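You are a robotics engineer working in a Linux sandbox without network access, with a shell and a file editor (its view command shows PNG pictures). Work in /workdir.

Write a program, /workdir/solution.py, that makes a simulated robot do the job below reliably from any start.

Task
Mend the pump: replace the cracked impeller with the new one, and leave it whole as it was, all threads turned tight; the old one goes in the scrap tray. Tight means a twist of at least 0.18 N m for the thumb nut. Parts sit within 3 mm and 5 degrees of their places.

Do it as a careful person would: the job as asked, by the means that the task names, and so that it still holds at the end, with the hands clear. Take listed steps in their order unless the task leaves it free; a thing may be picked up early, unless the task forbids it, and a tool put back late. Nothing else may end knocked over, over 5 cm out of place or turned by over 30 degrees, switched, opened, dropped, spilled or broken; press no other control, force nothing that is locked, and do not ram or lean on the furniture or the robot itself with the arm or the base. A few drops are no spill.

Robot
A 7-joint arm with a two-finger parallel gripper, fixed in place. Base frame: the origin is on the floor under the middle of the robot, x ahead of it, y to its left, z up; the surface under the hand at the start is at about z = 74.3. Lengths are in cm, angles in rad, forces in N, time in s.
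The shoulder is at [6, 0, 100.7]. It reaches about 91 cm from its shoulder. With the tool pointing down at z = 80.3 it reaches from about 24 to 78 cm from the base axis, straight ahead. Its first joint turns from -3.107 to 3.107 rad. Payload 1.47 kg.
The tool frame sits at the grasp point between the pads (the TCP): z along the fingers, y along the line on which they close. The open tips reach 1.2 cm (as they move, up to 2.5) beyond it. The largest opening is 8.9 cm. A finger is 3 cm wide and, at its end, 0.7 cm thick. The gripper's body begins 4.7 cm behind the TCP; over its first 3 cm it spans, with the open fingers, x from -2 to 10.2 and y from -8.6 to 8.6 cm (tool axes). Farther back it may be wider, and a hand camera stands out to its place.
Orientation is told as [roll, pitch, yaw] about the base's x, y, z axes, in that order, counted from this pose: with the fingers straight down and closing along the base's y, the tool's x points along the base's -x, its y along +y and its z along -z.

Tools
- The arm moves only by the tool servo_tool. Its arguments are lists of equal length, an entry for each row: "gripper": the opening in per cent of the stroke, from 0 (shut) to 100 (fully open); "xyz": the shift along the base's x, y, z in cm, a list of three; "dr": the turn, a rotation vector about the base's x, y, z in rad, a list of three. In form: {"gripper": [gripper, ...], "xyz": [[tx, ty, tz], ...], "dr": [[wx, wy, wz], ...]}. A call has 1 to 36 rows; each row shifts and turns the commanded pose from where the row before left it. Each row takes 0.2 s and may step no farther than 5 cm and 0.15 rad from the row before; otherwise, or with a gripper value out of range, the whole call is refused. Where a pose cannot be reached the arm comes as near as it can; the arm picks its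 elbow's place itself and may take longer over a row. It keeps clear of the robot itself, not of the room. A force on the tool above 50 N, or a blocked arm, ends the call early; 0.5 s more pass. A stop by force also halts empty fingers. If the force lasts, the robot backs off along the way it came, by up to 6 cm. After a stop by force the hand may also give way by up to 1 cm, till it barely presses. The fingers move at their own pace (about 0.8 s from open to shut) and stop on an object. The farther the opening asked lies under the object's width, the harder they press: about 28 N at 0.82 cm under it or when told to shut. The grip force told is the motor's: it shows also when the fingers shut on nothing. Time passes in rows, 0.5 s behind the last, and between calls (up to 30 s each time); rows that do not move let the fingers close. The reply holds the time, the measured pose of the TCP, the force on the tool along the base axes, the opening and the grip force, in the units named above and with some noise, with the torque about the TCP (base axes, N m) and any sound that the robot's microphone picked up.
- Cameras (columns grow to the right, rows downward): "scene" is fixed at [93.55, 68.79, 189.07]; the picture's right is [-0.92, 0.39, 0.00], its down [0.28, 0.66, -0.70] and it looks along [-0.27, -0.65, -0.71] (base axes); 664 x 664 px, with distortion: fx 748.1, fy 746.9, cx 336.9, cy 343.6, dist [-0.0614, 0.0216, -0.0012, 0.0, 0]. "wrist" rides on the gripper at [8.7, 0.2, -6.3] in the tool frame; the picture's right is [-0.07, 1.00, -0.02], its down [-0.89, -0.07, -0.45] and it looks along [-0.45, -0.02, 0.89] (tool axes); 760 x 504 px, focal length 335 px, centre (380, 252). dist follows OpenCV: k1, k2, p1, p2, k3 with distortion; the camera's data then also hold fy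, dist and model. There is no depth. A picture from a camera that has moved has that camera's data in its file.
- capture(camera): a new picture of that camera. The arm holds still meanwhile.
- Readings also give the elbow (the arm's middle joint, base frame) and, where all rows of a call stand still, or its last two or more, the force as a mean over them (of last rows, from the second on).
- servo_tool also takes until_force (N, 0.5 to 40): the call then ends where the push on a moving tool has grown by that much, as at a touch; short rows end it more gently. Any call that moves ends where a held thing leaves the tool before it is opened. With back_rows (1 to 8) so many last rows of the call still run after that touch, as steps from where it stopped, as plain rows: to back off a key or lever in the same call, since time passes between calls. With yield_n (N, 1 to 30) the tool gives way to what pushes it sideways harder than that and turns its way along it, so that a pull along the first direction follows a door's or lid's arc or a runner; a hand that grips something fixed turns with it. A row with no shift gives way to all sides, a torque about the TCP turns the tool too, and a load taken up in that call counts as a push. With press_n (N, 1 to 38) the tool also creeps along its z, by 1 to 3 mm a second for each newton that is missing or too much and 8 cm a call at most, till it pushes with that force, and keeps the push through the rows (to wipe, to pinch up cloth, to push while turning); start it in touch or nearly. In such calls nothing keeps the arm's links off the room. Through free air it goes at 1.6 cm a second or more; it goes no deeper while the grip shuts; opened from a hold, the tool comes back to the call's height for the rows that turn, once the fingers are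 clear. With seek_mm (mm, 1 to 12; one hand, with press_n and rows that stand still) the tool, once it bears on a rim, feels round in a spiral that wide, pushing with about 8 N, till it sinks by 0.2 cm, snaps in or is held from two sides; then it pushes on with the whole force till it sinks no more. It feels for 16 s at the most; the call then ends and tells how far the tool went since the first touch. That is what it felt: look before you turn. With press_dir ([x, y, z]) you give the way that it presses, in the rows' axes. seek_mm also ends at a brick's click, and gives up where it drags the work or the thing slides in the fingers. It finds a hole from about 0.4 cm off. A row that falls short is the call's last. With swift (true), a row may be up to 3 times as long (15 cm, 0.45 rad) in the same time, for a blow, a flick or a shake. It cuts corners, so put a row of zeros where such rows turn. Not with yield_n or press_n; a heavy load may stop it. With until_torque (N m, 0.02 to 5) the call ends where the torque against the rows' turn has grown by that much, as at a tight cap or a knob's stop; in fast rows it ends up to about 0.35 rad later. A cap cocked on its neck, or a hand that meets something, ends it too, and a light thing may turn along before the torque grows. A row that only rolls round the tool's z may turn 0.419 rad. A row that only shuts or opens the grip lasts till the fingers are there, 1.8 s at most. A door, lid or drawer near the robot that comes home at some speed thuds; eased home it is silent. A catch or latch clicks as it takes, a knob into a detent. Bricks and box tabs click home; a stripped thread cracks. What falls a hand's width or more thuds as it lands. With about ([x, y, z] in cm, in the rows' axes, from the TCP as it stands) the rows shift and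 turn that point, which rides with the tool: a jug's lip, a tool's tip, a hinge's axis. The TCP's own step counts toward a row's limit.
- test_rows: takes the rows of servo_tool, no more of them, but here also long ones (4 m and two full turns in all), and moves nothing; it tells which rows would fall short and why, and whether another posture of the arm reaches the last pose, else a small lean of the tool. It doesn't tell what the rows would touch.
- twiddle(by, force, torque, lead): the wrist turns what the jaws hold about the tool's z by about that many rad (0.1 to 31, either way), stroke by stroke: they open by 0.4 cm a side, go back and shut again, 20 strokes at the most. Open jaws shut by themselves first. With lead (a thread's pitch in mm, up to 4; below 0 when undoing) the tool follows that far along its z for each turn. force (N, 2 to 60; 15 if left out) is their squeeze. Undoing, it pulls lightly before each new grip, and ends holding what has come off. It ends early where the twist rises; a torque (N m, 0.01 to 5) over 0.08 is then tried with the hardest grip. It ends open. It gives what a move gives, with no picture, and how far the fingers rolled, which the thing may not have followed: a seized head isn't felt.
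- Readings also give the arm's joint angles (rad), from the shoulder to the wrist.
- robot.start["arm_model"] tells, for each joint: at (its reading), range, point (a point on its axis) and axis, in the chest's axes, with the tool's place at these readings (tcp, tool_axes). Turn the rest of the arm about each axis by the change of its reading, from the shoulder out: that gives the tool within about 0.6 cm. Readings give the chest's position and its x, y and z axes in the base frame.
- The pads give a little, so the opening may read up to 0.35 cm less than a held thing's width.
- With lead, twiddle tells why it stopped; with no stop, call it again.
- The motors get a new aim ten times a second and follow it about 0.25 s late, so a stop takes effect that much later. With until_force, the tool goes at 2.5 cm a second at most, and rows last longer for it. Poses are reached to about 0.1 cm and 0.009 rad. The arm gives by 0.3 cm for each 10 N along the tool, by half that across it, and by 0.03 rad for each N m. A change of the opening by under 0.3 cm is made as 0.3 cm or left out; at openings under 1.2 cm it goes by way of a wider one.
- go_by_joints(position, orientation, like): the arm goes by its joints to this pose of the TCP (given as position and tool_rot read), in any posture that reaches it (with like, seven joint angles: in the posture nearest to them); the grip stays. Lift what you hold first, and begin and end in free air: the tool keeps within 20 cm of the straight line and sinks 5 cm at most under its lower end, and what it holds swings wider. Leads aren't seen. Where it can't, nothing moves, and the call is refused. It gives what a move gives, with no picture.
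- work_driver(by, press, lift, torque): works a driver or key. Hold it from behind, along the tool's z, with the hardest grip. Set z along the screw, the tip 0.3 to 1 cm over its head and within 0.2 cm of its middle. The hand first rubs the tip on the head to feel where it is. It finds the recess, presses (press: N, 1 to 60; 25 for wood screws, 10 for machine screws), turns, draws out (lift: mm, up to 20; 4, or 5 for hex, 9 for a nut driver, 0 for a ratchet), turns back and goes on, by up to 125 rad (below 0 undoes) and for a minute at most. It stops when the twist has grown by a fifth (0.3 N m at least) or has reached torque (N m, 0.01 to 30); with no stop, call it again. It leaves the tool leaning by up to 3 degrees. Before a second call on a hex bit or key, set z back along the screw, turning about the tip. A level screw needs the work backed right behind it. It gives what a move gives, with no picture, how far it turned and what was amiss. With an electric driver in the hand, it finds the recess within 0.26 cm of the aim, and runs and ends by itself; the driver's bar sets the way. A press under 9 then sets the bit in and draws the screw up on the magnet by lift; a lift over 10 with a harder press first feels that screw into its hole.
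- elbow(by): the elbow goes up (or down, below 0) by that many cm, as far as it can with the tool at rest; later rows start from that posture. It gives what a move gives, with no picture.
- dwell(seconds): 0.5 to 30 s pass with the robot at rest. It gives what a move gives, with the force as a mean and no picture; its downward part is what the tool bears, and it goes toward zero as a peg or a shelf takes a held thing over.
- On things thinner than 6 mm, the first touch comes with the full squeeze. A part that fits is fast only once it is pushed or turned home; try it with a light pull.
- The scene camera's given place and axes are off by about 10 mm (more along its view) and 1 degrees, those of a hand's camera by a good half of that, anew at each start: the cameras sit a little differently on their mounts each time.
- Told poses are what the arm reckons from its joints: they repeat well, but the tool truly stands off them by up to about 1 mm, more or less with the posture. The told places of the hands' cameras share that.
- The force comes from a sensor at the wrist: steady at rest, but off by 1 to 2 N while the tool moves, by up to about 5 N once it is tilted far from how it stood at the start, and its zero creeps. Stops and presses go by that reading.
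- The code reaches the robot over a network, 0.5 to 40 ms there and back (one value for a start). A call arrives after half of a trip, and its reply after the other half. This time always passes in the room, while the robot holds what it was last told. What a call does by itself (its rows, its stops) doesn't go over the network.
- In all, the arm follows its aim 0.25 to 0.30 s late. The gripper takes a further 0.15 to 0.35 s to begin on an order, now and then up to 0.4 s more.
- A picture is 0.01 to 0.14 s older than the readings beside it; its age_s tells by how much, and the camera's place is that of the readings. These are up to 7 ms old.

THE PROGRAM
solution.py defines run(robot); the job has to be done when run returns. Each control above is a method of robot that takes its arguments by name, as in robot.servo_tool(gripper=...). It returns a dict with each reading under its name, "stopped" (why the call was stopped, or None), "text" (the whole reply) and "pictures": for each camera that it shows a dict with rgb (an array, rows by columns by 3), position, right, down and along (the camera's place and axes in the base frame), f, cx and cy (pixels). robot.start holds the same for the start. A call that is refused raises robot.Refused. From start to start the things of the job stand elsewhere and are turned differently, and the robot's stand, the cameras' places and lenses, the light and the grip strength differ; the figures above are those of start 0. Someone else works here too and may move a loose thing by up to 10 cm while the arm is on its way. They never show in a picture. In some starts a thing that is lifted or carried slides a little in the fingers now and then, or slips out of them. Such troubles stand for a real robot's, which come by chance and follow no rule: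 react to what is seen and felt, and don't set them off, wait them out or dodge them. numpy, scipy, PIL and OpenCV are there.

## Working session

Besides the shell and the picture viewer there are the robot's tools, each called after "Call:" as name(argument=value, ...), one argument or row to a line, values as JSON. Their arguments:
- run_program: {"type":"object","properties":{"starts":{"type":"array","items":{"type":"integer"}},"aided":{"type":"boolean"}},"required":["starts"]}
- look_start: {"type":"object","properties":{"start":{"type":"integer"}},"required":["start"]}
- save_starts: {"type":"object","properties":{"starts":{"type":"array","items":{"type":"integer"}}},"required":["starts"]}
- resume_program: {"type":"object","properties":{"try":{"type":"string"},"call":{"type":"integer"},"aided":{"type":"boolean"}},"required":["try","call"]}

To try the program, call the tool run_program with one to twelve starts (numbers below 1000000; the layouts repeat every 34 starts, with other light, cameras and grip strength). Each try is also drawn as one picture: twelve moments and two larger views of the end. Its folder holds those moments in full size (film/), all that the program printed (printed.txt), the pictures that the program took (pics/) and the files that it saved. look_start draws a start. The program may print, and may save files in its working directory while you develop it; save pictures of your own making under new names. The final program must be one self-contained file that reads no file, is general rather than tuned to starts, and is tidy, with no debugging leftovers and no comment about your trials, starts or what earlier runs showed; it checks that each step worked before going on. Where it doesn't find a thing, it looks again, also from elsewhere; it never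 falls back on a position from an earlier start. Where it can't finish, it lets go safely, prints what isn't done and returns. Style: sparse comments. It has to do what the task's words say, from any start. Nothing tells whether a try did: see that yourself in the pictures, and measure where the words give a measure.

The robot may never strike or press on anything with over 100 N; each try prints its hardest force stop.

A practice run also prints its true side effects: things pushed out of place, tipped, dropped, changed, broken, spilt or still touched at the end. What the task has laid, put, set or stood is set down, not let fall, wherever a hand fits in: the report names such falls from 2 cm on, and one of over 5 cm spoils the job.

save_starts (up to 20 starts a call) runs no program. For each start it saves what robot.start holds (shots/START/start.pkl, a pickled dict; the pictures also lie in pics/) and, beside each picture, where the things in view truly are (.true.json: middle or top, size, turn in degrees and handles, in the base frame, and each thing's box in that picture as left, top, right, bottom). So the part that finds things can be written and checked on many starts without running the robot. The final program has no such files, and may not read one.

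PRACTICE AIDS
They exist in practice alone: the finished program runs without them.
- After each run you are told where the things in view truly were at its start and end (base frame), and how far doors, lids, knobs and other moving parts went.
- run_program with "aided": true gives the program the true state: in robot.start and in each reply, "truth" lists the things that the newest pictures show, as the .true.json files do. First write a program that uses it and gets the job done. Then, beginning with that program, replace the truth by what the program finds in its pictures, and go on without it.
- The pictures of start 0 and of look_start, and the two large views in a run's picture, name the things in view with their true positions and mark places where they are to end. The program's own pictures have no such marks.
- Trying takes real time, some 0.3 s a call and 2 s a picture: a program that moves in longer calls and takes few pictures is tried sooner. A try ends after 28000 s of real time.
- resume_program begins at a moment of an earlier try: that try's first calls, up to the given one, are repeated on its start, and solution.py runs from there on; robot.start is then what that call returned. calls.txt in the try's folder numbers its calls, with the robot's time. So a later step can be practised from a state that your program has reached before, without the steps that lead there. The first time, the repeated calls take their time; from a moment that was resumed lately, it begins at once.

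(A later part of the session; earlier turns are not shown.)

```bash
cd /workdir; cat src/p6_job.py; cat dev/build.sh dev/tail.py dev/x1.py
```

```text
# ---------------------------------------------------------------- the job

TABLE = 74.3  # roughly; measured at each start
SURE = 0.55   # the agreement from which a shape counts as seen
PITCH = 0.1
TIGHT, TIGHTEN_TO = 0.18, 0.28

# The hand's body from above, for a yaw of 0, and the discs that cover the tall part of the pump.
HAND = np.array([4.5 * heading(a) for a in np.arange(0, 6.2, np.pi / 4)]
                + [[x, y, 0] for x in (-2.2, 2.2) for y in (-8.8, -6.5, 6.5, 8.8)]
                + [[x, y, 0] for x in (-11, -8) for y in (-4, 0, 4)])
PUMP_DISCS = np.array([[0, 0, 6.2], [STUD, 0, 1.7], [-STUD, 0, 1.7], [SPOUT[0], SPOUT[1] + 1.2, 1.5]])


class Job:
    def __init__(self, robot):
        self.robot, self.arm = robot, Arm(robot)
        self.nuts = [make_nut(side) for side in (-1, 1)]
        self.strainer, self.housing = make_strainer(), make_housing()
        self.old, self.new = make_impeller("cracked impeller"), make_impeller("new impeller")
        self.covers = [self.housing, self.strainer] + self.nuts
        self.whole = make_pump(self.covers)
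        self.pump = self.tray = self.bare = None
        self.spots, self.bad_spots = {}, []

    # ------------------------------------------------------------ getting about

    @property
    def scale(self):
        return self.pump.scale

    @property
    def table(self):
        return self.pump.p[2]

    @property
    def top(self):
        return self.table + self.whole.height * self.scale

    @property
    def work_yaw(self):
        """The hand's yaw at the pump: the fingers close across the line of the studs."""
        return min((self.pump.yaw, self.pump.yaw + np.pi), key=lambda yaw: abs(self.arm.roll_at(self.pump.p, yaw)))

    def home(self, part):
        return self.pump.compose(part.seat)

    def rise_clear(self):
        arm = self.arm
        if arm.tool.p[2] < self.top + 5.5:
            arm.move(arm.pointing_down(at_height(arm.tool.p, self.top + 7), arm.yaw), step=3.0)

    def travel(self, point, yaw, height=None):
        """Up, and over everything to above a point."""
        self.rise_clear()
        point = at_height(point, self.top + 7 if height is None else height)
        if self.arm.move(self.arm.pointing_down(point, yaw)):
            raise Trouble("the arm met something on its way")

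    def pump_distance(self, points):
        offsets = self.pump.to_local(points)[..., None, :2] - PUMP_DISCS[:, :2]
        return self.scale * (np.linalg.norm(offsets, axis=-1) - PUMP_DISCS[:, 2]).min(-1)

    def roomy_yaws(self, point, yaws):
        """These yaws of the hand, sorted by the room that it has for going down at a point."""
        def room(yaw):
            body = point + HAND @ yaw_matrix(yaw).T
            roll = abs(self.arm.roll_at(point, yaw))
            return (min(self.pump_distance(body).min(), 2.5) + Plan(self.pump).lookup(self.bare, body).mean()
                    - 0.05 * abs(wrap(yaw - self.work_yaw)) - 10 * (roll > Arm.ROLL))
        return sorted(yaws, key=room, reverse=True)

    # ------------------------------------------------------------ the survey

    def glimpses(self):
        arm, pictures = self.arm, self.robot.start["pictures"]
        yield View(pictures["wrist"], arm.tool, arm.gap)
        yield View(pictures["scene"])
        for azimuth in (-0.7, -1.4, 0.0, 0.7, 1.4):
            point = at_height(arm.shoulder + 48 * heading(azimuth), TABLE + 40)
            arm.move(arm.pointing_down(point, arm.yaw_at(point, -2.6)))
            yield arm.look()

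    def spot_pump(self, view, near, radius):
        shape, near = self.whole.shape, at_height(near, TABLE)
        if radius > 20:
            board = shape.only(shape.rows[:, 2] == BOARD[2])
            poses = search(view, self.whole, near, radius, (0.95, 1.0, 1.05), keep=10, sketch=board)
        else:
            poses = search(view, self.whole, near, radius, np.arange(0.86, 1.15, 0.02), keep=3)
        poses = [fit([view], shape, pose, [1, 1, 1.5, 0.015, 0.015, 0.1, 0.04]) for pose in poses]
        best = max(poses, key=lambda pose: agreement([view], shape, pose), default=None)
        return turned_right([view], self.whole, best) if best and agreement([view], shape, best) > SURE else None

    def find_pump(self):
        arm = self.arm
        for view in self.glimpses():
            pose = self.spot_pump(view, np.zeros(3), 85)
            if pose:
                arm.move(arm.pointing_down(at_height(pose.p, TABLE + 32), arm.yaw_at(pose.p, -2.5)))
                view = arm.look()
                pose = self.spot_pump(view, pose.p, 9)
            if pose:
                self.pump = pose
                return view
        raise Trouble("the pump is not to be seen")

    def survey(self):
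        """Measures the pump together with the wrist camera's mount, and maps the table."""
        arm = self.arm
        views = [self.find_pump()]
        for roll in (-2.5, -1.2, 0.0, 1.3, 2.6):
            self.travel(self.pump.p, arm.yaw_at(self.pump.p, roll), self.top + 8)
            views.append(arm.look())
        views += islice(self.lookouts(None), 2)
        sightings = [(view, self.spot_pump(view, self.pump.p, 3)) for view in views]
        sightings = [(view, pose) for view, pose in sightings if pose]
        for _, pose in sightings:
            alike = [(view, other) for view, other in sightings if abs(wrap(other.yaw - pose.yaw)) < 0.2]
            if len(alike) >= 5:
                break
        else:
            raise Trouble("the pump could not be measured")
        spread, mount_spread = [2, 2, 2, 0, 0, 0.1, 0.1], [0.6] * 3 + [0.012] * 3
        pose = reconcile(alike, self.whole.shape, spread, mount_spread)
        self.pump = fit(views, self.whole.shape, pose, spread, (4, 3, 3, 2, 2, 2), mount_spread)
        self.feel_height()
        self.bare = np.any([bare_table(view, self.pump) for view in views], axis=0)
        for view in views[::-1]:
            if self.tray is None:
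                self.tray = find_tray(view, self.pump)
            self.new.pose = self.new.pose or self.seek(view, self.new, self.pump.p, 50)
        for part in self.covers:
            part.pose = self.home(part)
            self.spots[part] = self.choose_spot(part)
        if self.tray is None:
            self.locate_tray()
        if self.new.pose is None:
            self.locate(self.new)

    def feel_height(self):
        """Level pictures can't tell the camera's height from the pump's; a touch can."""
        arm = self.arm
        self.travel(self.pump.p, self.work_yaw)
        arm.jaws(0)
        if not arm.rise(-8, step=0.25, until_force=2.5):
            raise Trouble("the pump's top is not where it was seen")
        error = arm.tool.p[2] - finger_reach(0) - self.top
        arm.rise(3)
        self.pump = self.pump.shifted(UP * error)
        arm.mount[:3] -= error * arm.tool_in_camera.R[:, 2]

    def choose_spot(self, part):
        """A bare place near the pump for a part, and the hand's yaw there."""
        plan = Plan(self.pump)
        free = self.bare.copy()
        taken = [(point, other.span + 2) for other, (point, _) in self.spots.items() if other is not part]
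        for point, radius in taken + self.bad_spots:
            free &= np.linalg.norm(plan.points - point, axis=-1) > radius
        for_part, for_hand = plan.clearance(free), plan.clearance(self.bare)
        points = plan.points[::2, ::2].reshape(-1, 3)
        out = np.linalg.norm(points[:, :2] - self.arm.shoulder[:2], axis=1)
        points = points[(out > 30) & (out < 66) & (plan.lookup(for_part, points) > 3)]
        local = plan.frame.to_local(points)
        near = np.linalg.norm(local, axis=1) + 0.5 * np.abs(local[:, 1]) - np.minimum(plan.lookup(for_hand, points), 9)
        outline = self.scale * part.shape.rows[::6, :3] @ yaw_matrix(self.pump.yaw - self.work_yaw).T
        best = (np.inf, None, None)
        for yaw in self.work_yaw + np.arange(8) * np.pi / 4:
            body = points[:, None] + HAND @ yaw_matrix(yaw).T
            room = plan.lookup(for_part, points[:, None] + outline @ yaw_matrix(yaw).T).min(1)
            rolls = np.array([self.arm.roll_at(point, yaw) for point in points])
            fits = (room > 2.5) & (self.pump_distance(body).min(1) > 3) & (np.abs(rolls) < 2.6)
            cost = (near + 40 * (plan.lookup(for_hand, body) < 1).mean(1) + 1.5 * abs(wrap(yaw - self.work_yaw)))
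            if fits.any() and cost[fits].min() < best[0]:
                best = (cost[fits].min(), points[fits][cost[fits].argmin()], yaw)
        if best[1] is None:
            raise Trouble(f"there is no room to set the {part.name} down")
        return best[1:]

    # ------------------------------------------------------------ finding loose things

    def lookouts(self, near):
        """Views of the table: first from over a point, then from places round the pump."""
        arm = self.arm
        if near is not None:
            self.travel(near, arm.yaw_at(near, np.clip(arm.roll, -2.4, 2.4)))
            yield arm.look()
        outward = heading(arm.azimuth(self.pump.p))
        for along, across, roll in ((-17, -15, 2.7), (-17, 15, -2.7), (-9, 18, 0), (-9, -18, 0), (-3, -22, 1.6)):
            point = self.pump.p + along * outward + across * np.cross(UP, outward)
            self.travel(point, arm.yaw_at(point, roll), self.table + 36)
            yield arm.look()

    def locate_tray(self):
        for view in self.lookouts(self.tray):
            tray = find_tray(view, self.pump)
            if tray is not None:
                self.tray = tray
                return
        raise Trouble("the scrap tray is not to be seen")

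    def seek(self, view, part, near, radius):
        """The likeliest sighting of a part standing at the height of near, or None."""
        twins = [other for other in self.nuts + [self.old, self.new]
                 if other is not part and other.width == part.width and other.pose]
        best, most = None, -np.inf
        for pose in search(view, part, near, radius, (self.scale,), keep=3 if radius < 5 else 8):
            pose = fit([view], part.shape, pose, [1, 1, 0.1, 0, 0, 0.2 * bool(part.period), 0])
            pose = turned_right([view], part, pose)
            merit = agreement([view], part.shape, pose)
            if merit < SURE or any(np.linalg.norm(pose.p - twin.pose.p) < part.span for twin in twins):
                continue
            if part is self.new and not is_yellow(colour_of(view, part, pose)):
                continue
            merit -= 0.1 * flat_distance(pose.p, near) / max(radius, 10)
            if merit > most:
                best, most = pose, merit
        return best

    def locate(self, part):
        near = part.pose and at_height(part.pose.p, self.table)
        for count, view in enumerate(self.lookouts(near)):
            if near is not None and count == 0:
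                pose = self.seek(view, part, near, 2) or self.seek(view, part, near, 16)
            else:
                pose = self.seek(view, part, self.pump.p, 50)
            if pose:
                part.pose = pose
                return
        raise Trouble(f"the {part.name} is not to be seen")

    # ------------------------------------------------------------ taking and setting down

    def grip_pose(self, part, yaw, lift=0.0):
        point, reach = part.pose.to_world(UP * part.tips), finger_reach(part.width * self.scale)
        tool = self.arm.pointing_down(point + UP * (reach + lift), yaw)
        return Pose(point - reach * tool.R[:, 2] + UP * (lift + 1.5 * abs(tool.R[2, 0])), tool.R)

    def open_for(self, part):
        self.arm.jaws(part.width * self.scale + (1.1 if part in self.nuts else 1.5))

    def hover(self, part, yaw):
        """Brings the open fingers just over a part; tells whether they got there."""
        self.travel(part.pose.p, yaw)
        self.open_for(part)
        return not self.arm.move(self.grip_pose(part, yaw, (part.height - part.tips) * self.scale + 1.0), until_force=6)

    def close_on(self, part, yaw):
        """From just over a part, takes it; tells whether the fingers hold it."""
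        arm = self.arm
        arm.settle(self.grip_pose(part, yaw, (part.height - part.tips) * self.scale + 0.4), 0.1)
        if arm.move(self.grip_pose(part, yaw), step=0.3, until_force=4):
            return False
        arm.settle(self.grip_pose(part, yaw))
        return self.shut_on(part)

    def shut_on(self, part):
        arm = self.arm
        arm.jaws(0)
        if abs(arm.gap - part.width * self.scale) > 0.4:
            self.open_for(part)
            return False
        arm.held, part.in_hand = part, arm.tool.inverse().compose(part.pose)
        return True

    def grip_yaws(self, part):
        """The hand's yaws for taking a loose part, best first."""
        if part in (self.housing, self.strainer):
            yaws = part.pose.yaw + np.array([0, np.pi])
        elif part is self.new:
            yaws = part.pose.yaw + self.work_yaw - self.home(part).yaw + np.arange(12) * np.pi / 6
        else:
            yaws = self.work_yaw + np.arange(12) * np.pi / 6
        return self.roomy_yaws(part.pose.p, yaws)

    def fetch(self, part):
        """Finds a loose part and takes it up."""
        arm, bumps = self.arm, 0
        for _ in range(6):
            self.locate(part)
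            yaws = self.grip_yaws(part)
            yaw, seen = yaws[bumps % len(yaws)], part.pose
            if not self.hover(part, yaw):
                bumps += 1
                continue
            pose = self.seek(arm.look(), part, seen.p, 2)
            if pose:
                part.pose = pose
                if part in (self.housing, self.strainer):
                    yaw += wrap(pose.yaw - seen.yaw, np.pi)
                if self.close_on(part, yaw):
                    arm.rise(2.0, step=0.7)
                    return
        raise Trouble(f"the {part.name} could not be picked up")

    def check_grip(self, part):
        """Sees how the part sits in the fingers now."""
        view = self.arm.look()
        pose = find_in_hand(view, part, view.tool.compose(part.in_hand))
        if pose:
            part.in_hand = view.tool.inverse().compose(pose)
        return pose is not None

    def carrying(self, part, point, yaw):
        """The tool's pose for holding a part upright at a point, leaning only where the reach needs it."""
        turned = Pose(point, yaw_matrix(yaw) @ TOOL_DOWN).compose(part.in_hand).yaw
        tool = Pose(point, turned, self.scale).compose(part.in_hand.inverse())
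        lean = self.arm.pointing_down(tool.p, 0.0).R @ TOOL_DOWN
        return Pose(point + lean @ (tool.p - point), lean @ tool.R)

    def lowest(self, part):
        pose = self.arm.tool.compose(part.in_hand)
        return pose.to_world(part.shape.rows[:, :3] * [1, 1, 0])[:, 2].min()

    def let_go(self, part):
        pose = self.arm.tool.compose(part.in_hand)
        part.pose = Pose(pose.p, pose.yaw, self.scale)
        self.open_for(part)
        self.arm.rise((part.height - part.tips) * self.scale + 1.0, step=0.7)

    def set_down(self, part, point, yaw, slack=0.6):
        """Lowers the part till it stands; keeps hold of it if it meets something else."""
        arm = self.arm
        self.travel(point, yaw)
        self.check_grip(part)
        above = self.carrying(part, point + UP * 1.2, yaw)
        above = above.shifted(UP * part.span * np.sin(above.compose(part.in_hand).tilt))
        stands = arm.move(above, until_force=5) or arm.touch(2.2)
        if stands and abs(self.lowest(part) - point[2]) < slack:
            self.let_go(part)
            return True
        return False

    def park(self, part):
        for _ in range(4):
            point, yaw = self.spots[part]
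            if self.set_down(part, point, yaw):
                return
            self.bad_spots.append((point, part.span + 2))
            self.spots[part] = self.choose_spot(part)
        raise Trouble(f"the {part.name} could not be set down")

    # ------------------------------------------------------------ stripping the pump

    def regrip(self, nut, roll):
        """Lets go of a nut on its stud, rolls the wrist round and takes the nut again."""
        arm = self.arm
        self.open_for(nut)
        target = self.grip_pose(nut, arm.yaw_at(nut.pose.p, roll))
        arm.spin(roll - arm.roll, rise=target.p[2] - arm.tool.p[2])
        arm.settle(target, 0.1)
        if not self.shut_on(nut):
            raise Trouble("a thumb nut is not on its stud")

    def comes_up(self, by=0.45):
        """Pulls lightly; tells whether what the fingers hold follows."""
        arm = self.arm
        height, push = arm.tool.p[2], arm.push
        arm.rise(by, step=0.16)
        return arm.tool.p[2] - height > 0.6 * by and arm.push - push > -3

    def unscrew(self, nut):
        arm, stroke = self.arm, 2 * Arm.ROLL
        yaw = arm.yaw_at(nut.pose.p, -Arm.ROLL)
        if not (self.hover(nut, yaw) and self.close_on(nut, yaw)):
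            raise Trouble("a thumb nut could not be gripped")
        for _ in range(16):
            rise = PITCH * stroke / (2 * np.pi)
            arm.spin(stroke, rise)
            if self.comes_up():
                arm.rise(2.0, step=0.5)
                return
            arm.rise(-0.45)
            nut.pose = nut.pose.shifted(UP * rise)
            self.regrip(nut, -Arm.ROLL)
        raise Trouble("a thumb nut does not come off")

    def lift_off(self, part):
        arm = self.arm
        if not (self.hover(part, self.work_yaw) and self.close_on(part, self.work_yaw)):
            raise Trouble(f"the {part.name} could not be gripped")
        if arm.rise((STUD_TOP - part.seat.p[2]) * self.scale + 0.6, step=0.25, until_force=25):
            raise Trouble(f"the {part.name} does not come off")

    def pull_impeller(self):
        arm, old = self.arm, self.old
        self.travel(self.pump.p, self.work_yaw)
        old.pose = self.home(old)
        self.hover(old, self.work_yaw)
        view = arm.look()
        old.pose = self.seek(view, old, old.pose.p, 1.5)
        if old.pose is None:
            raise Trouble("the cracked impeller is not to be seen")
        old.seat = self.new.seat = Pose(old.seat.p, old.pose.yaw - self.pump.yaw)
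        old.pose = self.home(old)
        if not self.close_on(old, self.work_yaw):
            raise Trouble("the cracked impeller could not be gripped")
        arm.rise(3.5, step=0.2)

    def scrap(self):
        for _ in range(4):
            self.locate_tray()
            yaw = self.roomy_yaws(self.tray, self.work_yaw + np.arange(12) * np.pi / 6)[0]
            if self.set_down(self.old, self.tray + UP * 0.6, yaw, slack=0.9):
                return
        raise Trouble("the cracked impeller could not be put in the tray")

    # ------------------------------------------------------------ building it up

    def seat_pose(self, part):
        """The tool's pose that holds the part on its seat, with the least roll of the wrist."""
        turns = np.arange(0, 6.2, part.period)
        poses = [self.home(part).nudged(np.r_[0, 0, 0, 0, 0, angle, 0]).compose(part.in_hand.inverse()) for angle in turns]
        return min(poses, key=lambda tool: abs(self.arm.roll_at(tool.p, hand_yaw(tool))))

    def insert(self, part, entry, force):
        """Lowers a part onto the studs or the shaft, which it meets entry cm over its seat."""
        arm = self.arm
        self.travel(self.pump.p, hand_yaw(self.seat_pose(part)))
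        arm.move(self.seat_pose(part).shifted(UP * (entry + 1.2)), until_force=5)
        for attempt in range(9):
            self.check_grip(part)
            nudge = 0.13 * heading(attempt * 2.4) * np.sqrt(attempt / 2)
            target = self.seat_pose(part).shifted(nudge)
            arm.settle(target.shifted(UP * (entry + 0.6)), 0.1)
            arm.settle(target.shifted(UP * (entry + 0.25)), 0.04)
            arm.touch(entry + 0.7 + 0.03 * force, force)
            left = arm.tool.p[2] - target.p[2]
            print("insert", part.name, round(left, 2))
            if left < 0.2:
                self.let_go(part)
                return
            arm.rise(entry + 1.0 - left + 0.03 * force, step=0.4)
        raise Trouble(f"the {part.name} does not go on")

    def run(self):
        self.survey()
        for nut in self.nuts:
            self.unscrew(nut)
            self.park(nut)
        for part in (self.strainer, self.housing):
            self.lift_off(part)
            self.park(part)
        self.pull_impeller()
        self.scrap()
        self.fetch(self.new)
        self.insert(self.new, 1.6 * self.scale, 18)
        for part in (self.housing, self.strainer):
            self.fetch(part)
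            self.insert(part, (STUD_TOP - part.seat.p[2]) * self.scale, 5)
        self.fetch(self.nuts[0])


#!/bin/bash
# build.sh tail-file [state-file]
cd /workdir
cat src/p[1-6]*.py dev/tail.py > solution.py
if [ -n "$2" ]; then echo "BLOB='$(base64 -w0 $2)'; CALL=$(basename $2 .bin | cut -d_ -f2)" >> solution.py; fi
cat $1 >> solution.py
(cd /tmp && python -c "import runpy; runpy.run_path('/workdir/solution.py')")
import pickle,time,sys,traceback,base64
LOG=open('log.txt','w',buffering=1)
def log(*a): print(*a,file=LOG)
SKIP=('t','position','tool_rot','wrist_force','ft_torque','finger_gap','gripper_force','joint angles','elbow','chest position','chest axes',"joints allow a turn about the tool's z of",'mean force','stops so far')
class Spy:
    def __init__(s,r): s.r=r; s.start=r.start; s.Refused=r.Refused; s.n=0
    def __getattr__(s,name):
        def f(**k):
            l=getattr(s.r,name)(**k); s.n+=1
            if name=='capture': log('  #%d capture'%s.n); return l
            if 'position' not in l: log('  #%d'%s.n,name,l['text']); return l
            o={a:round(b,2) if isinstance(b,float) else b for a,b in k.items() if a not in('gripper','xyz','dr')}
            d=np.round(np.r_[np.sum(k['xyz'],0),np.sum(k['dr'],0)[2]],2).tolist() if 'xyz' in k else ''
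            log('  #%d'%s.n,name[:5],len(k.get('xyz',[])),d,o or '','t',l['t'],'p',l['position'],'r',l['tool_rot'],'F',l['wrist_force'],'T',l['ft_torque'][2],'gap',l['finger_gap'],l['gripper_force'],'q7',l['joint angles'][6],[x[:60] for x in l['text'].split('\n') if x.split(':')[0] not in SKIP] or '')
            return l
        return f
Pose.__repr__=lambda s:'<%s yaw %.1f tilt %.1f s %.3f>'%(s.p.round(2).tolist(),np.degrees(s.yaw),np.degrees(s.tilt),s.scale)
Part.__repr__=lambda s:s.name
def enc(x,parts):
    if isinstance(x,Pose): return ('P',x.p,x.R,x.scale)
    if isinstance(x,Part): return ('T',parts.index(x))
    if isinstance(x,dict): return ('D',[(enc(k,parts),enc(v,parts)) for k,v in x.items()])
    if isinstance(x,(list,tuple,set)): return ('L',type(x).__name__,[enc(v,parts) for v in x])
    return ('V',x)
def dec(x,parts):
    if x[0]=='P': return Pose(*x[1:])
    if x[0]=='T': return parts[x[1]]
    if x[0]=='D': return {dec(k,parts):dec(v,parts) for k,v in x[1]}
    if x[0]=='L': return dict(list=list,tuple=tuple,set=set)[x[1]](dec(v,parts) for v in x[2])
    return x[1]
def partsof(j): return j.covers+[j.old,j.new,j.whole]
def dump(j):
    P=partsof(j); keep=lambda o,skip:enc({k:v for k,v in vars(o).items() if k not in skip and not isinstance(v,Shape)},P)
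    st=dict(job=keep(j,('robot','arm')),arm=keep(j.arm,('robot','reading')),parts=[keep(p,()) for p in P])
    import zlib; open('state_%d.bin'%j.robot.n,'wb').write(zlib.compress(pickle.dumps(st)))
def restore(robot,blob,n):
    import zlib; st=pickle.loads(zlib.decompress(base64.b64decode(blob))); spy=Spy(robot); spy.n=n
    if 'position' not in spy.start: spy.start=spy.dwell(seconds=0.5)
    spy.start=dict(spy.start,pictures={'wrist':dict(rgb=np.zeros((9,9,3)),position=[0,0,0],right=[1,0,0],down=[0,1,0],along=[0,0,1],f=1,cx=1,cy=1)})
    j=Job(spy); P=partsof(j); vars(j).update(dec(st['job'],P)); vars(j.arm).update(dec(st['arm'],P))
    for p,s in zip(P,st['parts']): vars(p).update(dec(s,P))
    return j
def trace(name):
    f=getattr(Job,name)
    def g(self,*a,**k):
        sh=lambda x:x.round(2).tolist() if isinstance(x,np.ndarray) else round(x,2) if isinstance(x,float) else '' if isinstance(x,View) else x
        if name not in QUIET: log('>',name,*[sh(x) for x in a],'@',self.robot.n)
        if name in SAVE: dump(self)
        r=f(self,*a,**k)
        if name in ('seek','choose_spot'): log('<',name,*[sh(x) for x in a],'=',r,'%.2f'%agreement([a[0]],a[1].shape,r) if name=='seek' and r else '',np.round(colour_of(a[0],a[1],r),2) if name=='seek' and r else '')
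        if name=='check_grip': log('< grip',a[0],r,'in hand',Pose([0,0,0],TOOL_DOWN).compose(a[0].in_hand))
        if name=='survey': log('< survey',self.pump,self.arm.mount.round(3),'tray',self.tray,'new',self.new.pose); pickle.dump((self.bare,self.pump.p,self.pump.yaw,[(p.name,s) for p,s in self.spots.items()]),open('bare.pkl','wb'))
        return r
    setattr(Job,name,g)
QUIET=('seek','choose_spot','check_grip')
SAVE=('unscrew','park','lift_off','pull_impeller','scrap','fetch','insert','screw_on','tighten','press_home','inspect','locate')
for _n in SAVE+QUIET+('survey',):
    if hasattr(Job,_n): trace(_n)
def run(robot):
    job=Job(Spy(robot))
    try: job.run(); dump(job)
    except Trouble as e: print('TROUBLE',e); dump(job)
```

```bash
cd /workdir; cat runs/013_start0/printed.txt; cut -c1-230 runs/013_start0/log.txt | tail -50
```

```text
TROUBLE the thumb nut slipped from the fingers
  #33 servo 14 [0.0, 0.0, -0.06, -5.66]  t 86.4 p [64.65, -24.79, 93.03] r [-0.002, 0.001, -0.113] F [0.1, -0.3, 0.2] T 0.0 gap 3.75 0.0 q7 2.353 
  #34 servo 1 [0.0, 0.0, 0.0, 0.0]  t 87.7 p [64.66, -24.81, 93.04] r [-0.003, 0.001, -0.113] F [0.4, -2.6, 0.1] T -0.03 gap 2.67 27.7 q7 2.353 
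  #35 servo 14 [0.0, 0.0, 0.09, 5.7]  t 91.1 p [64.67, -24.78, 93.16] r [0.0, -0.004, -0.724] F [2.6, -3.1, -1.1] T -0.01 gap 2.67 27.7 q7 -3.072 
  #36 servo 3 [0.0, 0.0, 0.45, 0.0]  t 92.2 p [64.67, -24.78, 93.16] r [0.0, -0.004, -0.724] F [5.4, -4.2, -6.8] T 0.0 gap 2.67 27.8 q7 -3.072 
  #37 servo 1 [0.0, 0.0, -0.45, 0.0]  t 92.9 p [64.67, -24.78, 93.16] r [0.0, -0.004, -0.724] F [3.1, -3.0, -1.6] T -0.02 gap 2.67 28.1 q7 -3.072 
  #38 servo 1 [0.0, 0.0, 0.0, 0.0]  t 94.4 p [64.67, -24.78, 93.16] r [0.0, -0.003, -0.721] F [0.1, 0.1, 0.0] T 0.01 gap 3.75 0.0 q7 -3.077 
  #39 servo 14 [0.0, 0.0, -0.04, -5.67]  t 97.8 p [64.68, -24.65, 93.22] r [-0.007, -0.002, -0.124] F [0.3, 0.0, 0.0] T 0.0 gap 3.75 0.2 q7 2.365 
  #40 servo 2 [-0.0, -0.19, -0.1, 0.01]  t 98.7 p [64.66, -24.92, 93.12] r [0.0, -0.003, -0.105] F [0.1, -0.2, 0.3] T 0.0 gap 3.75 0.1 q7 2.34 
  #41 servo 1 [0.0, 0.0, 0.0, 0.0]  t 100.0 p [64.69, -24.83, 93.11] r [0.0, -0.003, -0.105] F [0.3, -0.4, 0.3] T 0.0 gap 2.73 28.2 q7 2.342 
  #42 servo 14 [0.0, 0.0, 0.09, 5.7]  t 103.3 p [64.68, -24.83, 93.18] r [0.002, -0.005, -0.728] F [3.9, -0.1, -2.3] T -0.02 gap 2.67 27.9 q7 -3.07 
  #43 servo 3 [0.0, 0.0, 0.45, 0.0]  t 104.5 p [64.68, -24.83, 93.18] r [0.002, -0.005, -0.73] F [5.7, -2.0, -7.6] T 0.0 gap 2.67 28.1 q7 -3.07 
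  #44 servo 1 [0.0, 0.0, -0.45, 0.0]  t 105.2 p [64.68, -24.83, 93.18] r [0.002, -0.005, -0.73] F [3.7, -0.6, -2.1] T -0.02 gap 2.67 28.5 q7 -3.07 
  #45 servo 1 [0.0, 0.0, 0.0, 0.0]  t 106.7 p [64.68, -24.84, 93.18] r [0.002, -0.005, -0.726] F [0.3, 0.2, 0.1] T 0.0 gap 3.8 0.0 q7 -3.074 
  #46 servo 14 [0.0, 0.0, 0.03, -5.67]  t 110.0 p [64.6, -24.75, 93.29] r [-0.002, -0.005, -0.12] F [-0.1, -0.2, -0.1] T 0.01 gap 3.8 0.1 q7 2.356 
  #47 servo 2 [0.08, -0.09, -0.08, 0.01]  t 111.0 p [64.71, -24.81, 93.14] r [0.002, 0.005, -0.108] F [-0.4, -0.1, 0.2] T 0.0 gap 3.8 0.1 q7 2.351 
  #48 servo 1 [0.0, 0.0, 0.0, 0.0]  t 112.1 p [64.7, -24.83, 93.16] r [0.002, 0.004, -0.108] F [0.2, -0.3, 0.2] T -0.01 gap 2.73 28.1 q7 2.351 
  #49 servo 14 [0.0, 0.0, 0.09, 5.7]  t 115.4 p [64.69, -24.83, 93.26] r [-0.002, -0.003, -0.738] F [-0.4, -1.6, -1.2] T 0.02 gap 2.73 27.7 q7 -3.061 
  #50 servo 3 [0.0, 0.0, 0.45, 0.0]  t 116.5 p [64.69, -24.83, 93.26] r [-0.002, -0.003, -0.737] F [1.3, -3.4, -7.0] T 0.02 gap 2.73 27.6 q7 -3.063 
  #51 servo 1 [0.0, 0.0, -0.45, 0.0]  t 117.2 p [64.69, -24.82, 93.26] r [-0.002, -0.003, -0.737] F [-1.0, -2.3, -2.0] T 0.01 gap 2.73 27.9 q7 -3.065 
  #52 servo 1 [0.0, 0.0, 0.0, 0.0]  t 118.4 p [64.69, -24.7, 93.33] r [-0.002, -0.003, -0.737] F [0.2, 0.1, 0.0] T 0.0 gap 3.8 0.1 q7 -3.063 
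  #53 servo 14 [0.0, 0.0, -0.03, -5.65]  t 121.8 p [64.72, -24.7, 93.32] r [-0.002, 0.0, -0.112] F [0.1, 0.1, 0.0] T 0.01 gap 3.8 0.0 q7 2.353 
  #54 servo 2 [-0.04, -0.14, -0.02, 0.0]  t 122.8 p [64.65, -24.82, 93.29] r [-0.002, 0.0, -0.108] F [0.2, -0.1, 0.0] T 0.01 gap 3.8 0.1 q7 2.349 
  #55 servo 1 [0.0, 0.0, 0.0, 0.0]  t 123.9 p [64.65, -24.83, 93.3] r [-0.002, 0.0, -0.105] F [0.3, -0.4, 0.0] T 0.01 gap 2.73 27.9 q7 2.344 
  #56 servo 14 [0.0, 0.0, 0.09, 5.7]  t 127.3 p [64.67, -24.79, 93.36] r [-0.002, -0.004, -0.733] F [0.5, 0.7, -0.4] T 0.02 gap 2.73 27.9 q7 -3.063 
  #57 servo 3 [0.0, 0.0, 0.45, 0.0]  t 128.4 p [64.67, -24.79, 93.36] r [-0.002, -0.002, -0.733] F [1.5, -0.7, -9.3] T 0.04 gap 2.73 27.7 q7 -3.065 
  #58 servo 1 [0.0, 0.0, -0.45, 0.0]  t 129.2 p [64.67, -24.79, 93.36] r [-0.002, -0.004, -0.733] F [-1.3, 1.0, -3.8] T 0.02 gap 2.73 27.7 q7 -3.065 
  #59 servo 1 [0.0, 0.0, 0.0, 0.0]  t 130.7 p [64.68, -24.8, 93.39] r [-0.002, -0.004, -0.733] F [0.2, 0.1, -0.1] T -0.01 gap 3.8 0.0 q7 -3.065 
  #60 servo 14 [0.0, 0.0, 0.0, -5.66]  t 134.0 p [64.63, -24.72, 93.49] r [-0.002, -0.002, -0.113] F [0.3, -0.2, -0.1] T 0.01 gap 3.8 0.1 q7 2.353 
  #61 servo 2 [0.05, -0.12, -0.1, 0.0]  t 134.9 p [64.68, -24.82, 93.34] r [-0.002, -0.002, -0.108] F [0.2, -0.1, 0.0] T 0.02 gap 3.8 0.1 q7 2.347 
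  #62 servo 1 [0.0, 0.0, 0.0, 0.0]  t 136.1 p [64.67, -24.84, 93.35] r [-0.002, -0.002, -0.108] F [0.3, -0.3, -0.2] T 0.01 gap 2.67 27.3 q7 2.347 
  #63 servo 14 [0.0, 0.0, 0.09, 5.7]  t 139.4 p [64.69, -24.76, 93.45] r [-0.002, -0.005, -0.733] F [0.3, 0.4, -0.1] T -0.02 gap 2.67 27.7 q7 -3.063 
  #64 servo 3 [0.0, 0.0, 0.45, 0.0]  t 140.5 p [64.69, -24.77, 93.45] r [-0.002, -0.003, -0.737] F [1.9, -0.9, -9.6] T 0.02 gap 2.67 27.6 q7 -3.063 
  #65 servo 1 [0.0, 0.0, -0.45, 0.0]  t 141.2 p [64.69, -24.77, 93.45] r [-0.002, -0.003, -0.735] F [-1.1, 0.7, -4.3] T 0.02 gap 2.67 27.4 q7 -3.063 
  #66 servo 1 [0.0, 0.0, 0.0, 0.0]  t 143.2 p [64.7, -24.77, 93.47] r [-0.002, -0.005, -0.735] F [0.2, -0.1, 0.0] T 0.0 gap 3.75 0.2 q7 -3.063 
  #67 servo 14 [0.0, 0.0, 0.01, -5.66]  t 146.6 p [64.71, -24.71, 93.47] r [-0.005, -0.002, -0.108] F [-0.2, 0.1, 0.2] T 0.01 gap 3.75 0.0 q7 2.354 
  #68 servo 2 [-0.03, -0.13, 0.01, -0.0]  t 147.5 p [64.62, -24.89, 93.44] r [0.005, -0.003, -0.108] F [0.2, 0.1, -0.1] T 0.01 gap 3.75 0.0 q7 2.349 
  #69 servo 1 [0.0, 0.0, 0.0, 0.0]  t 148.9 p [64.63, -24.86, 93.45] r [0.005, -0.003, -0.108] F [0.0, 2.3, 0.4] T -0.01 gap 2.65 27.9 q7 2.349 
  #70 servo 14 [0.0, 0.0, 0.09, 5.7]  t 152.2 p [64.66, -24.85, 93.66] r [0.002, 0.002, -0.738] F [0.6, 0.9, -0.2] T 0.0 gap 2.65 28.0 q7 -3.061 
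  #71 servo 3 [0.0, 0.0, 0.45, 0.0]  t 153.3 p [64.62, -24.83, 94.09] r [0.002, 0.002, -0.738] F [-0.1, 0.0, -0.5] T 0.0 gap 2.65 27.9 q7 -3.06 
  #72 servo 5 [0.0, 0.0, 2.0, 0.0]  t 154.8 p [64.64, -24.76, 96.09] r [0.002, 0.002, -0.738] F [-0.1, 0.0, -0.6] T -0.01 gap 2.65 27.7 q7 -3.051 
> park thumb nut @ 72
  #73 servo 3 [0.0, 0.0, 3.37, -0.0]  t 155.9 p [64.63, -24.73, 99.46] r [-0.005, -0.004, -0.738] F [-0.1, 0.0, -0.2] T -0.01 gap 2.65 28.2 q7 -3.054 
  #74 servo 23 [-15.34, -25.07, 0.0, -3.16]  t 158.5 p [58.21, -35.2, 99.44] r [0.0, -0.002, -2.056] F [0.1, -0.1, -0.7] T 0.0 gap 2.65 27.8 q7 -2.136 ['out of reach, approached as far as the arm can: row 10 (row ']
  #75 capture
< grip thumb nut True in hand <[0.17, -0.02, -2.74] yaw -127.3 tilt 2.4 s 1.046>
  #76 servo 15 [-8.88, -14.64, -21.05, -1.84] {'until_force': 5} t 160.4 p [57.21, -36.82, 96.92] r [0.004, 0.0, -2.276] F [0.1, 0.0, -0.4] T 0.01 gap 2.65 28.1 q7 -1.974 ['out of reach, approached as far as the arm can: row 2 (ro
  #77 servo 23 [0.0, 0.0, -2.2, 0.0] {'until_force': 3.0} t 165.5 p [57.24, -36.87, 94.66] r [0.004, 0.0, -2.274] F [0.1, 0.0, -0.6] T 0.01 gap 2.65 27.9 q7 -1.991 
< choose_spot thumb nut = (array([6.21053108e+01, 6.14294561e-02, 7.44311102e+01]), np.float64(-2.3295057523326346))  
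  #78 servo 3 [0.0, 0.0, 4.8, -0.0]  t 166.4 p [57.28, -36.77, 97.22] r [0.004, 0.0, -2.276] F [0.3, -0.1, -0.2] T 0.01 gap 2.65 27.8 q7 -1.984 ['out of reach, approached as far as the arm can: row 2 (row 2']
  #79 servo 11 [4.83, 36.83, 2.24, -0.05]  t 169.0 p [61.89, -1.22, 99.4] r [0.002, 0.0, -2.326] F [0.2, 0.0, 0.0] T 0.01 gap 0.0 23.1 q7 -1.491 ['heard: thud', 'stopped in row 10: the held thing left the tool; the command']
```

View /workdir/runs/013_start0/film.png

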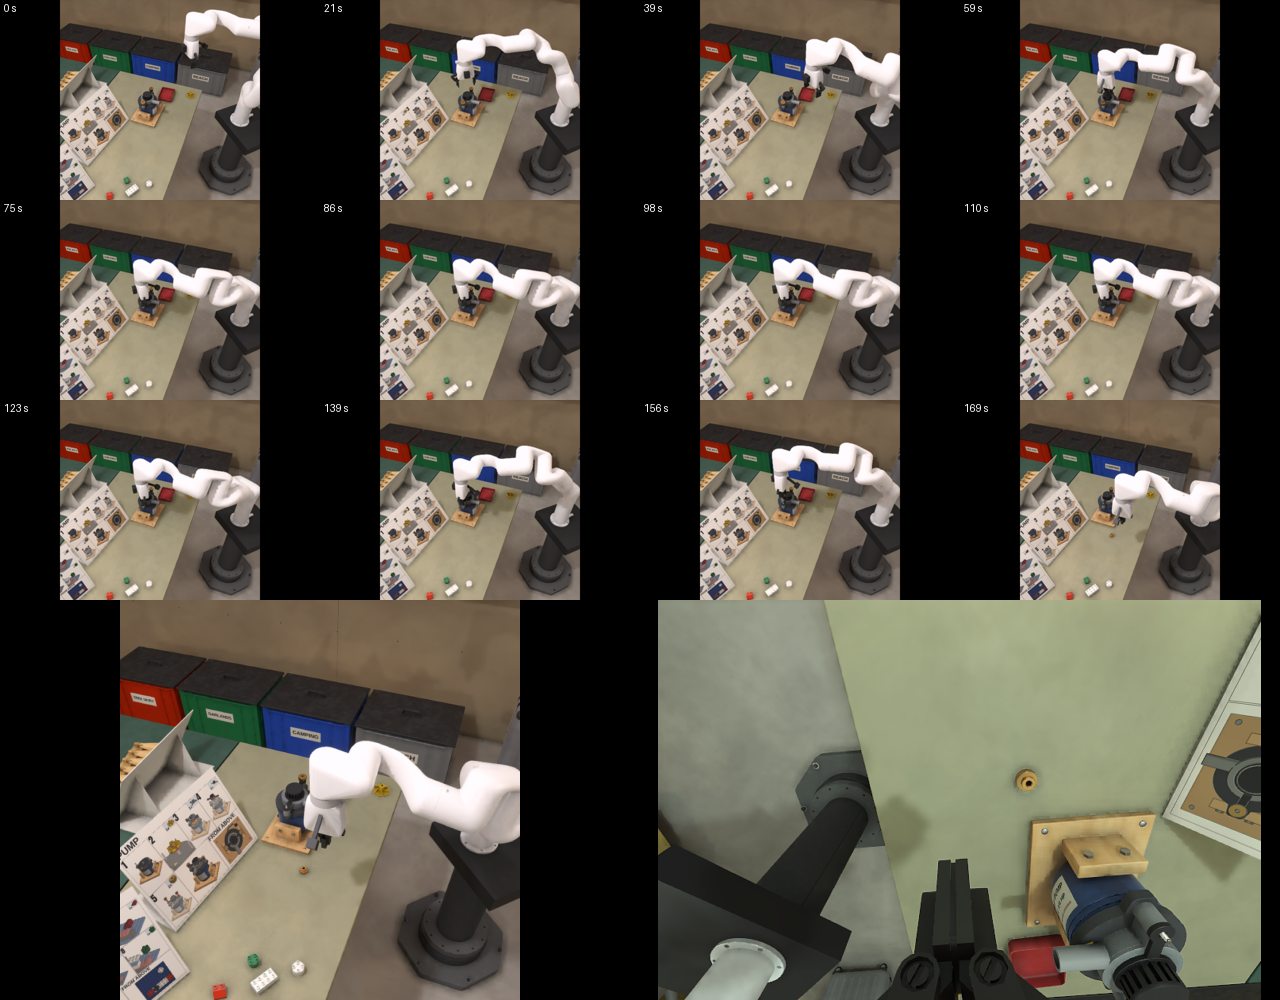

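```bash
cd /workdir; ls shots/0 shots/0/* start0/pics pics v | head -60; cat dev/lib.py dev/tools.py dev/mont.py; df -h /workdir
```

```text
shots/0/start.pkl

pics:

shots/0:
pics
start.pkl

shots/0/pics:
000_scene.json
000_scene.png
000_scene.true.json
000_wrist.json
000_wrist.png
000_wrist.true.json

start0/pics:
000_scene.json
000_scene.png
000_wrist.json
000_wrist.png

v:
a.png
all.txt
b.png
sc0.png
sc1.png
sc2.png
t0.png
t1.png
wr0.png
wr1.png
wr2.png
import glob
for f in sorted(glob.glob('src/p[1-5]*.py'))+['dev/tools.py']: exec(open(f).read())
import time,re
Pose.__repr__=lambda s:'<%s yaw %.1f tilt %.1f s %.3f>'%(s.p.round(2).tolist(),np.degrees(s.yaw),np.degrees(s.tilt),s.scale)
def truth(s):
    T={}
    for c in ('scene','wrist'):
        for t in json.load(open(f'shots/{s}/pics/000_{c}.true.json'))['things']:
            if 'centre' in t: T.setdefault(t['name'],t)
    return T
def truepump(s):
    T=truth(s%34); tp=T['pump strainer']
    return Pose(at_height(tp['centre'],T['new impeller']['foot_top_z'][0]),np.radians(tp['yaw']),tp['size'][0]/15.06)
def startviews(s):
    d=pickle.load(open(f'shots/{s}/start.pkl','rb'))
    tool=Pose(d['position'],Rotation.from_euler('xyz',d['tool_rot']).as_matrix()@TOOL_DOWN)
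    return View(d['pictures']['wrist'],tool,d['finger_gap']),View(d['pictures']['scene']),d
def runviews(run,s):
    w,_,_=startviews(s); tic=w.told.inverse().compose(w.tool); mount=np.zeros(6); out=[]
    for f in sorted(glob.glob(f'runs/{run:03d}_start{s}/pics/*_wrist.png')):
        if '000_' in f: continue
        v=View(loadpic(f),mount=mount); v.tool=v.told.compose(tic); out.append(v)
    return out
nuts=[make_nut(k) for k in (-1,1)]; strainer=make_strainer(); housing=make_housing(); imp=make_impeller('i'); pump=make_pump(nuts+[strainer,housing])
import json,glob,sys,os,pickle
from PIL import Image
def loadpic(path):
    d=json.load(open(path[:-4]+'.json')); d['rgb']=np.array(Image.open(path).convert('RGB')); return d
def draw(view,shape,pose,sc=2,crop=True,img=None,pad=15):
    e=Edges(view,shape,pose); off,cl=e.match(2)
    im=cv2.resize(view.rgb,None,fx=sc,fy=sc,interpolation=cv2.INTER_CUBIC) if img is None else img
    for p,o,c in zip(e.px,off,cl):
        good=c*np.exp(-0.5*(o/0.9)**2)
        q=np.round((p+0.5)*sc-0.5).astype(int); cv2.circle(im,tuple(int(x) for x in q),1,(0,255,0) if good>0.5 else (255,0,0),-1)
    if crop and len(e.px):
        lo=np.maximum(e.px.min(0)-pad,0)*sc; hi=(e.px.max(0)+pad)*sc
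        im=im[int(lo[1]):int(hi[1]),int(lo[0]):int(hi[0])]
    return im
def sheet(ims,out,cols=3,cell=600,labels=None):
    W=np.zeros((cell*((len(ims)+cols-1)//cols),cell*cols,3),np.uint8)
    for i,im in enumerate(ims):
        k=cell/max(im.shape[:2]); im=cv2.resize(im,(max(1,int(im.shape[1]*k)),max(1,int(im.shape[0]*k))),interpolation=cv2.INTER_AREA if k<1 else cv2.INTER_CUBIC)
        if labels: cv2.putText(im,str(labels[i]),(3,14),0,0.5,(255,0,255),1)
        W[(i//cols)*cell:(i//cols)*cell+im.shape[0],(i%cols)*cell:(i%cols)*cell+im.shape[1]]=im
    Image.fromarray(W).save(out)
import sys
from PIL import Image, ImageDraw
# mont.py out cols scale [crop l,t,r,b | -] files...
out,cols,sc,crop=sys.argv[1],int(sys.argv[2]),float(sys.argv[3]),sys.argv[4]
ims=[]
for f in sys.argv[5:]:
    im=Image.open(f).convert('RGB')
    if crop!='-': im=im.crop(tuple(int(x) for x in crop.split(',')))
    im=im.resize((int(im.width*sc),int(im.height*sc)),Image.LANCZOS)
    ImageDraw.Draw(im).text((3,3),'/'.join(f.split('/')[-3::2]),fill=(255,0,255)); ims.append(im)
w=max(i.width for i in ims); h=max(i.height for i in ims)
W=Image.new('RGB',(w*cols,h*((len(ims)+cols-1)//cols)))
for i,im in enumerate(ims): W.paste(im,((i%cols)*w,(i//cols)*h))
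W.save(out)
Filesystem      Size  Used Avail Use% Mounted on
/dev/vda        252G  1.6G   80G   2% /
```

```bash
cd /workdir; head -c 1500 runs/013_start0/calls.txt; echo; sed -n '70,82p' runs/013_start0/calls.txt | cut -c1-500; cut -c1-200 runs/013_start0/log.txt | head -45
```

```text
1 15.4 s servo_tool
2 15.4 s capture
3 18.6 s servo_tool
4 18.6 s capture
5 21.4 s servo_tool
6 21.4 s capture
7 23.9 s servo_tool
8 23.9 s capture
9 26.4 s servo_tool
10 26.4 s capture
11 29.2 s servo_tool
12 29.2 s capture
13 31.3 s servo_tool
14 31.3 s capture
15 38.7 s servo_tool
16 38.7 s capture
17 52.6 s servo_tool
18 54.3 s servo_tool
19 58.8 s servo_tool
20 59.7 s servo_tool
21 61.7 s servo_tool
22 68.2 s servo_tool
23 69.5 s servo_tool
24 71.9 s servo_tool
25 72.8 s servo_tool
26 74.8 s servo_tool
27 75.7 s servo_tool
28 76.8 s servo_tool
29 80.1 s servo_tool
30 81.2 s servo_tool
31 82.0 s servo_tool
32 83.1 s servo_tool
33 86.4 s servo_tool
34 87.7 s servo_tool
35 91.1 s servo_tool
36 92.2 s servo_tool
37 92.9 s servo_tool
38 94.4 s servo_tool
39 97.8 s servo_tool
40 98.7 s servo_tool
41 100.0 s servo_tool
42 103.3 s servo_tool
43 104.5 s servo_tool
44 105.2 s servo_tool
45 106.7 s servo_tool
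46 110.0 s servo_tool
47 111.0 s servo_tool
48 112.1 s servo_tool
49 115.4 s servo_tool
50 116.5 s servo_tool
51 117.2 s servo_tool
52 118.4 s servo_tool
53 121.8 s servo_tool
54 122.8 s servo_tool
55 123.9 s servo_tool
56 127.3 s servo_tool
57 128.4 s servo_tool
58 129.2 s servo_tool
59 130.7 s servo_tool
60 134.0 s servo_tool
61 134.9 s servo_tool
62 136.1 s servo_tool
63 139.4 s servo_tool
64 140.5 s servo_tool
65 141.2 s servo_tool
66 143.2 s servo_tool
67 146.6 s servo_tool
68 147.5 s servo_tool
69 148.9 s servo_tool
70 152.2 s servo_tool
71 153.3 s servo_tool
72 154.8 s 
70 152.2 s servo_tool
71 153.3 s servo_tool
72 154.8 s servo_tool
73 155.9 s servo_tool
74 158.5 s servo_tool
75 158.5 s capture
76 160.4 s servo_tool
77 165.5 s servo_tool
78 166.4 s servo_tool
79 169.0 s servo_tool
> survey @ 0
  #1 servo 8 [24.09, -7.0, -7.82, 0.13]  t 15.4 p [60.03, -30.23, 106.35] r [0.005, 0.002, 0.135] F [0.0, 0.2, 0.2] T -0.01 gap 8.88 0.0 q7 2.501 
  #2 capture
  #3 servo 3 [0.12, -0.26, -6.11, -0.01]  t 18.6 p [60.15, -30.53, 100.16] r [-0.005, 0.0, 0.124] F [0.0, 0.4, 0.1] T 0.0 gap 8.88 0.1 q7 2.508 
  #4 capture
  #5 servo 11 [-0.0, 0.04, 0.08, 1.3]  t 21.4 p [60.12, -30.58, 100.3] r [-0.002, 0.0, 1.424] F [-0.1, 0.2, 0.0] T 0.0 gap 8.88 0.0 q7 1.265 
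  #6 capture
  #7 servo 10 [0.03, 0.09, -0.06, 1.2]  t 23.9 p [60.13, -30.43, 100.21] r [0.002, -0.002, 2.634] F [-0.1, 0.1, 0.0] T -0.01 gap 8.88 0.0 q7 0.12 
  #8 capture
  #9 servo 10 [0.02, -0.06, 0.03, 1.29]  t 26.4 p [60.14, -30.49, 100.16] r [0.004, 0.001, -2.356] F [0.0, 0.1, -0.1] T 0.0 gap 8.88 0.1 q7 -1.124 
  #10 capture
  #11 servo 11 [0.01, 0.0, 0.08, 1.3]  t 29.2 p [60.08, -30.55, 100.27] r [0.0, 0.002, -1.053] F [0.0, 0.1, 0.1] T 0.01 gap 8.88 0.0 q7 -2.356 
  #12 capture
  #13 servo 8 [-22.11, -4.66, 10.04, -0.22]  t 31.3 p [37.97, -35.22, 110.31] r [0.0, -0.007, -1.274] F [0.1, 0.1, -0.2] T 0.0 gap 8.88 0.0 q7 -2.705 
  #14 capture
  #15 servo 34 [14.73, 26.15, -0.0, -4.76]  t 38.7 p [52.9, -9.17, 110.31] r [-0.005, 0.004, 0.248] F [-0.2, 0.0, -0.1] T 0.01 gap 8.88 0.0 q7 2.108 
  #16 capture
  #17 servo 27 [7.17, -20.53, -11.13, 3.71]  t 52.6 p [60.13, -29.68, 99.1] r [0.0, -0.004, -2.323] F [0.1, 0.1, 0.1] T 0.01 gap 8.88 0.0 q7 -1.623 
  #18 servo 1 [0.0, 0.0, 0.0, 0.0]  t 54.3 p [60.11, -29.7, 99.11] r [0.002, -0.004, -2.325] F [0.0, 0.0, 0.0] T 0.0 gap 0.0 21.8 q7 -1.623 
  #19 servo 33 [0.0, 0.0, -8.0, 0.0] {'until_force': 2.5} t 58.8 p [60.11, -29.68, 94.81] r [0.0, -0.002, -2.325] F [-0.1, 0.3, 0.9] T 0.01 gap 0.0 21.6 q7 -1.651 ['stopped in row 20: the force on the
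  #20 servo 2 [0.0, 0.0, 3.0, 0.0]  t 59.7 p [60.12, -29.76, 97.8] r [0.002, -0.004, -2.325] F [0.1, 0.2, -0.1] T 0.0 gap 0.0 23.0 q7 -1.635 
< seek  new impeller [60.07, -29.7, 74.43] 50 = None  
< seek  new impeller [60.07, -29.7, 74.43] 50 = <[24.9, -33.83, 74.37] yaw 53.2 tilt 0.0 s 1.046> 0.86 [5.33 5.23 4.47]
< choose_spot housing = (array([ 70.20149766, -11.74753991,  74.43111018]), np.float64(-1.5441075889351863))  
< choose_spot strainer = (array([ 52.51125402, -11.51242363,  74.43111018]), np.float64(-1.5441075889351863))  
< choose_spot thumb nut = (array([ 49.28907978, -49.79580897,  74.43111018]), np.float64(2.382883228052055))  
< choose_spot thumb nut = (array([ 39.401792  , -23.88747942,  74.43111018]), np.float64(-2.3295057523326346))  
< survey <[60.07, -29.7, 74.43] yaw -133.5 tilt 0.0 s 1.046> [ 0.551  0.104 -0.312  0.001  0.003  0.013] tray [ 41.46842319 -40.70378389  74.43111018] new <[24.9, -33.83, 74.37] yaw 53.2 tilt 0.0 s 1.
> unscrew thumb nut @ 20
  #21 servo 2 [0.0, 0.0, 1.66, 0.0]  t 61.7 p [60.11, -29.69, 99.43] r [-0.004, 0.005, -2.325] F [0.2, 0.0, -0.1] T 0.0 gap 0.0 23.1 q7 -1.63 
  #22 servo 30 [4.57, 4.85, 0.03, -4.07]  t 68.2 p [64.77, -24.76, 99.49] r [0.005, 0.0, -0.117] F [-0.1, 0.1, 0.0] T 0.01 gap 0.0 22.6 q7 2.424 
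  #23 servo 1 [0.0, 0.0, 0.0, 0.0]  t 69.5 p [64.78, -24.76, 99.49] r [0.005, 0.0, -0.115] F [-0.1, 0.2, 0.0] T 0.02 gap 3.8 0.1 q7 2.424 
  #24 servo 3 [-0.1, -0.08, -4.2, 0.01] {'until_force': 6} t 71.9 p [64.65, -24.83, 95.26] r [-0.003, 0.003, -0.108] F [0.1, -0.2, -0.1] T 0.0 gap 3.8 0.1 q7 2.375 
  #25 servo 2 [0.03, -0.01, -0.57, -0.0]  t 72.8 p [64.64, -24.89, 94.71] r [0.005, 0.0, -0.108] F [-0.1, 0.1, 0.2] T 0.0 gap 3.8 0.0 q7 2.368 
  #26 servo 7 [0.04, 0.05, -1.77, -0.0] {'until_force': 4} t 74.8 p [64.74, -24.75, 92.93] r [-0.005, -0.005, -0.108] F [0.0, -0.1, 0.0] T 0.0 gap 3.8 0.1 q7 2.354 
  #27 servo 2 [-0.06, -0.09, 0.01, -0.0]  t 75.7 p [64.71, -24.88, 92.87] r [-0.003, 0.003, -0.108] F [0.0, 0.1, 0.1] T 0.0 gap 3.8 0.1 q7 2.358 
  #28 servo 1 [0.0, 0.0, 0.0, 0.0]  t 76.8 p [64.72, -24.83, 92.87] r [-0.002, 0.003, -0.106] F [0.2, 1.3, 0.1] T 0.05 gap 2.67 28.4 q7 2.358 
  #29 servo 14 [0.0, 0.0, 0.09, 5.7]  t 80.1 p [64.72, -24.85, 92.95] r [0.0, -0.002, -0.735] F [3.7, 0.1, -0.8] T -0.01 gap 2.65 28.0 q7 -3.065 
  #30 servo 3 [0.0, 0.0, 0.45, 0.0]  t 81.2 p [64.72, -24.85, 92.95] r [0.0, -0.002, -0.735] F [5.3, -0.9, -6.1] T 0.0 gap 2.65 27.5 q7 -3.065 
  #31 servo 1 [0.0, 0.0, -0.45, 0.0]  t 82.0 p [64.72, -24.85, 92.95] r [-0.001, -0.002, -0.735] F [3.6, 0.1, -0.7] T 0.0 gap 2.65 28.2 q7 -3.065 
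  #32 servo 1 [0.0, 0.0, 0.0, 0.0]  t 83.1 p [64.64, -24.77, 93.09] r [-0.001, -0.002, -0.735] F [0.1, -0.3, 0.2] T 0.0 gap 3.75 0.1 q7 -3.067 
  #33 servo 14 [0.0, 0.0, -0.06, -5.66]  t 86.4 p [64.65, -24.79, 93.03] r [-0.002, 0.001, -0.113] F [0.1, -0.3, 0.2] T 0.0 gap 3.75 0.0 q7 2.353 
  #34 servo 1 [0.0, 0.0, 0.0, 0.0]  t 87.7 p [64.66, -24.81, 93.04] r [-0.003, 0.001, -0.113] F [0.4, -2.6, 0.1] T -0.03 gap 2.67 27.7 q7 2.353 
  #35 servo 14 [0.0, 0.0, 0.09, 5.7]  t 91.1 p [64.67, -24.78, 93.16] r [0.0, -0.004, -0.724] F [2.6, -3.1, -1.1] T -0.01 gap 2.67 27.7 q7 -3.072 
  #36 servo 3 [0.0, 0.0, 0.45, 0.0]  t 92.2 p [64.67, -24.78, 93.16] r [0.0, -0.004, -0.724] F [5.4, -4.2, -6.8] T 0.0 gap 2.67 27.8 q7 -3.072 
```

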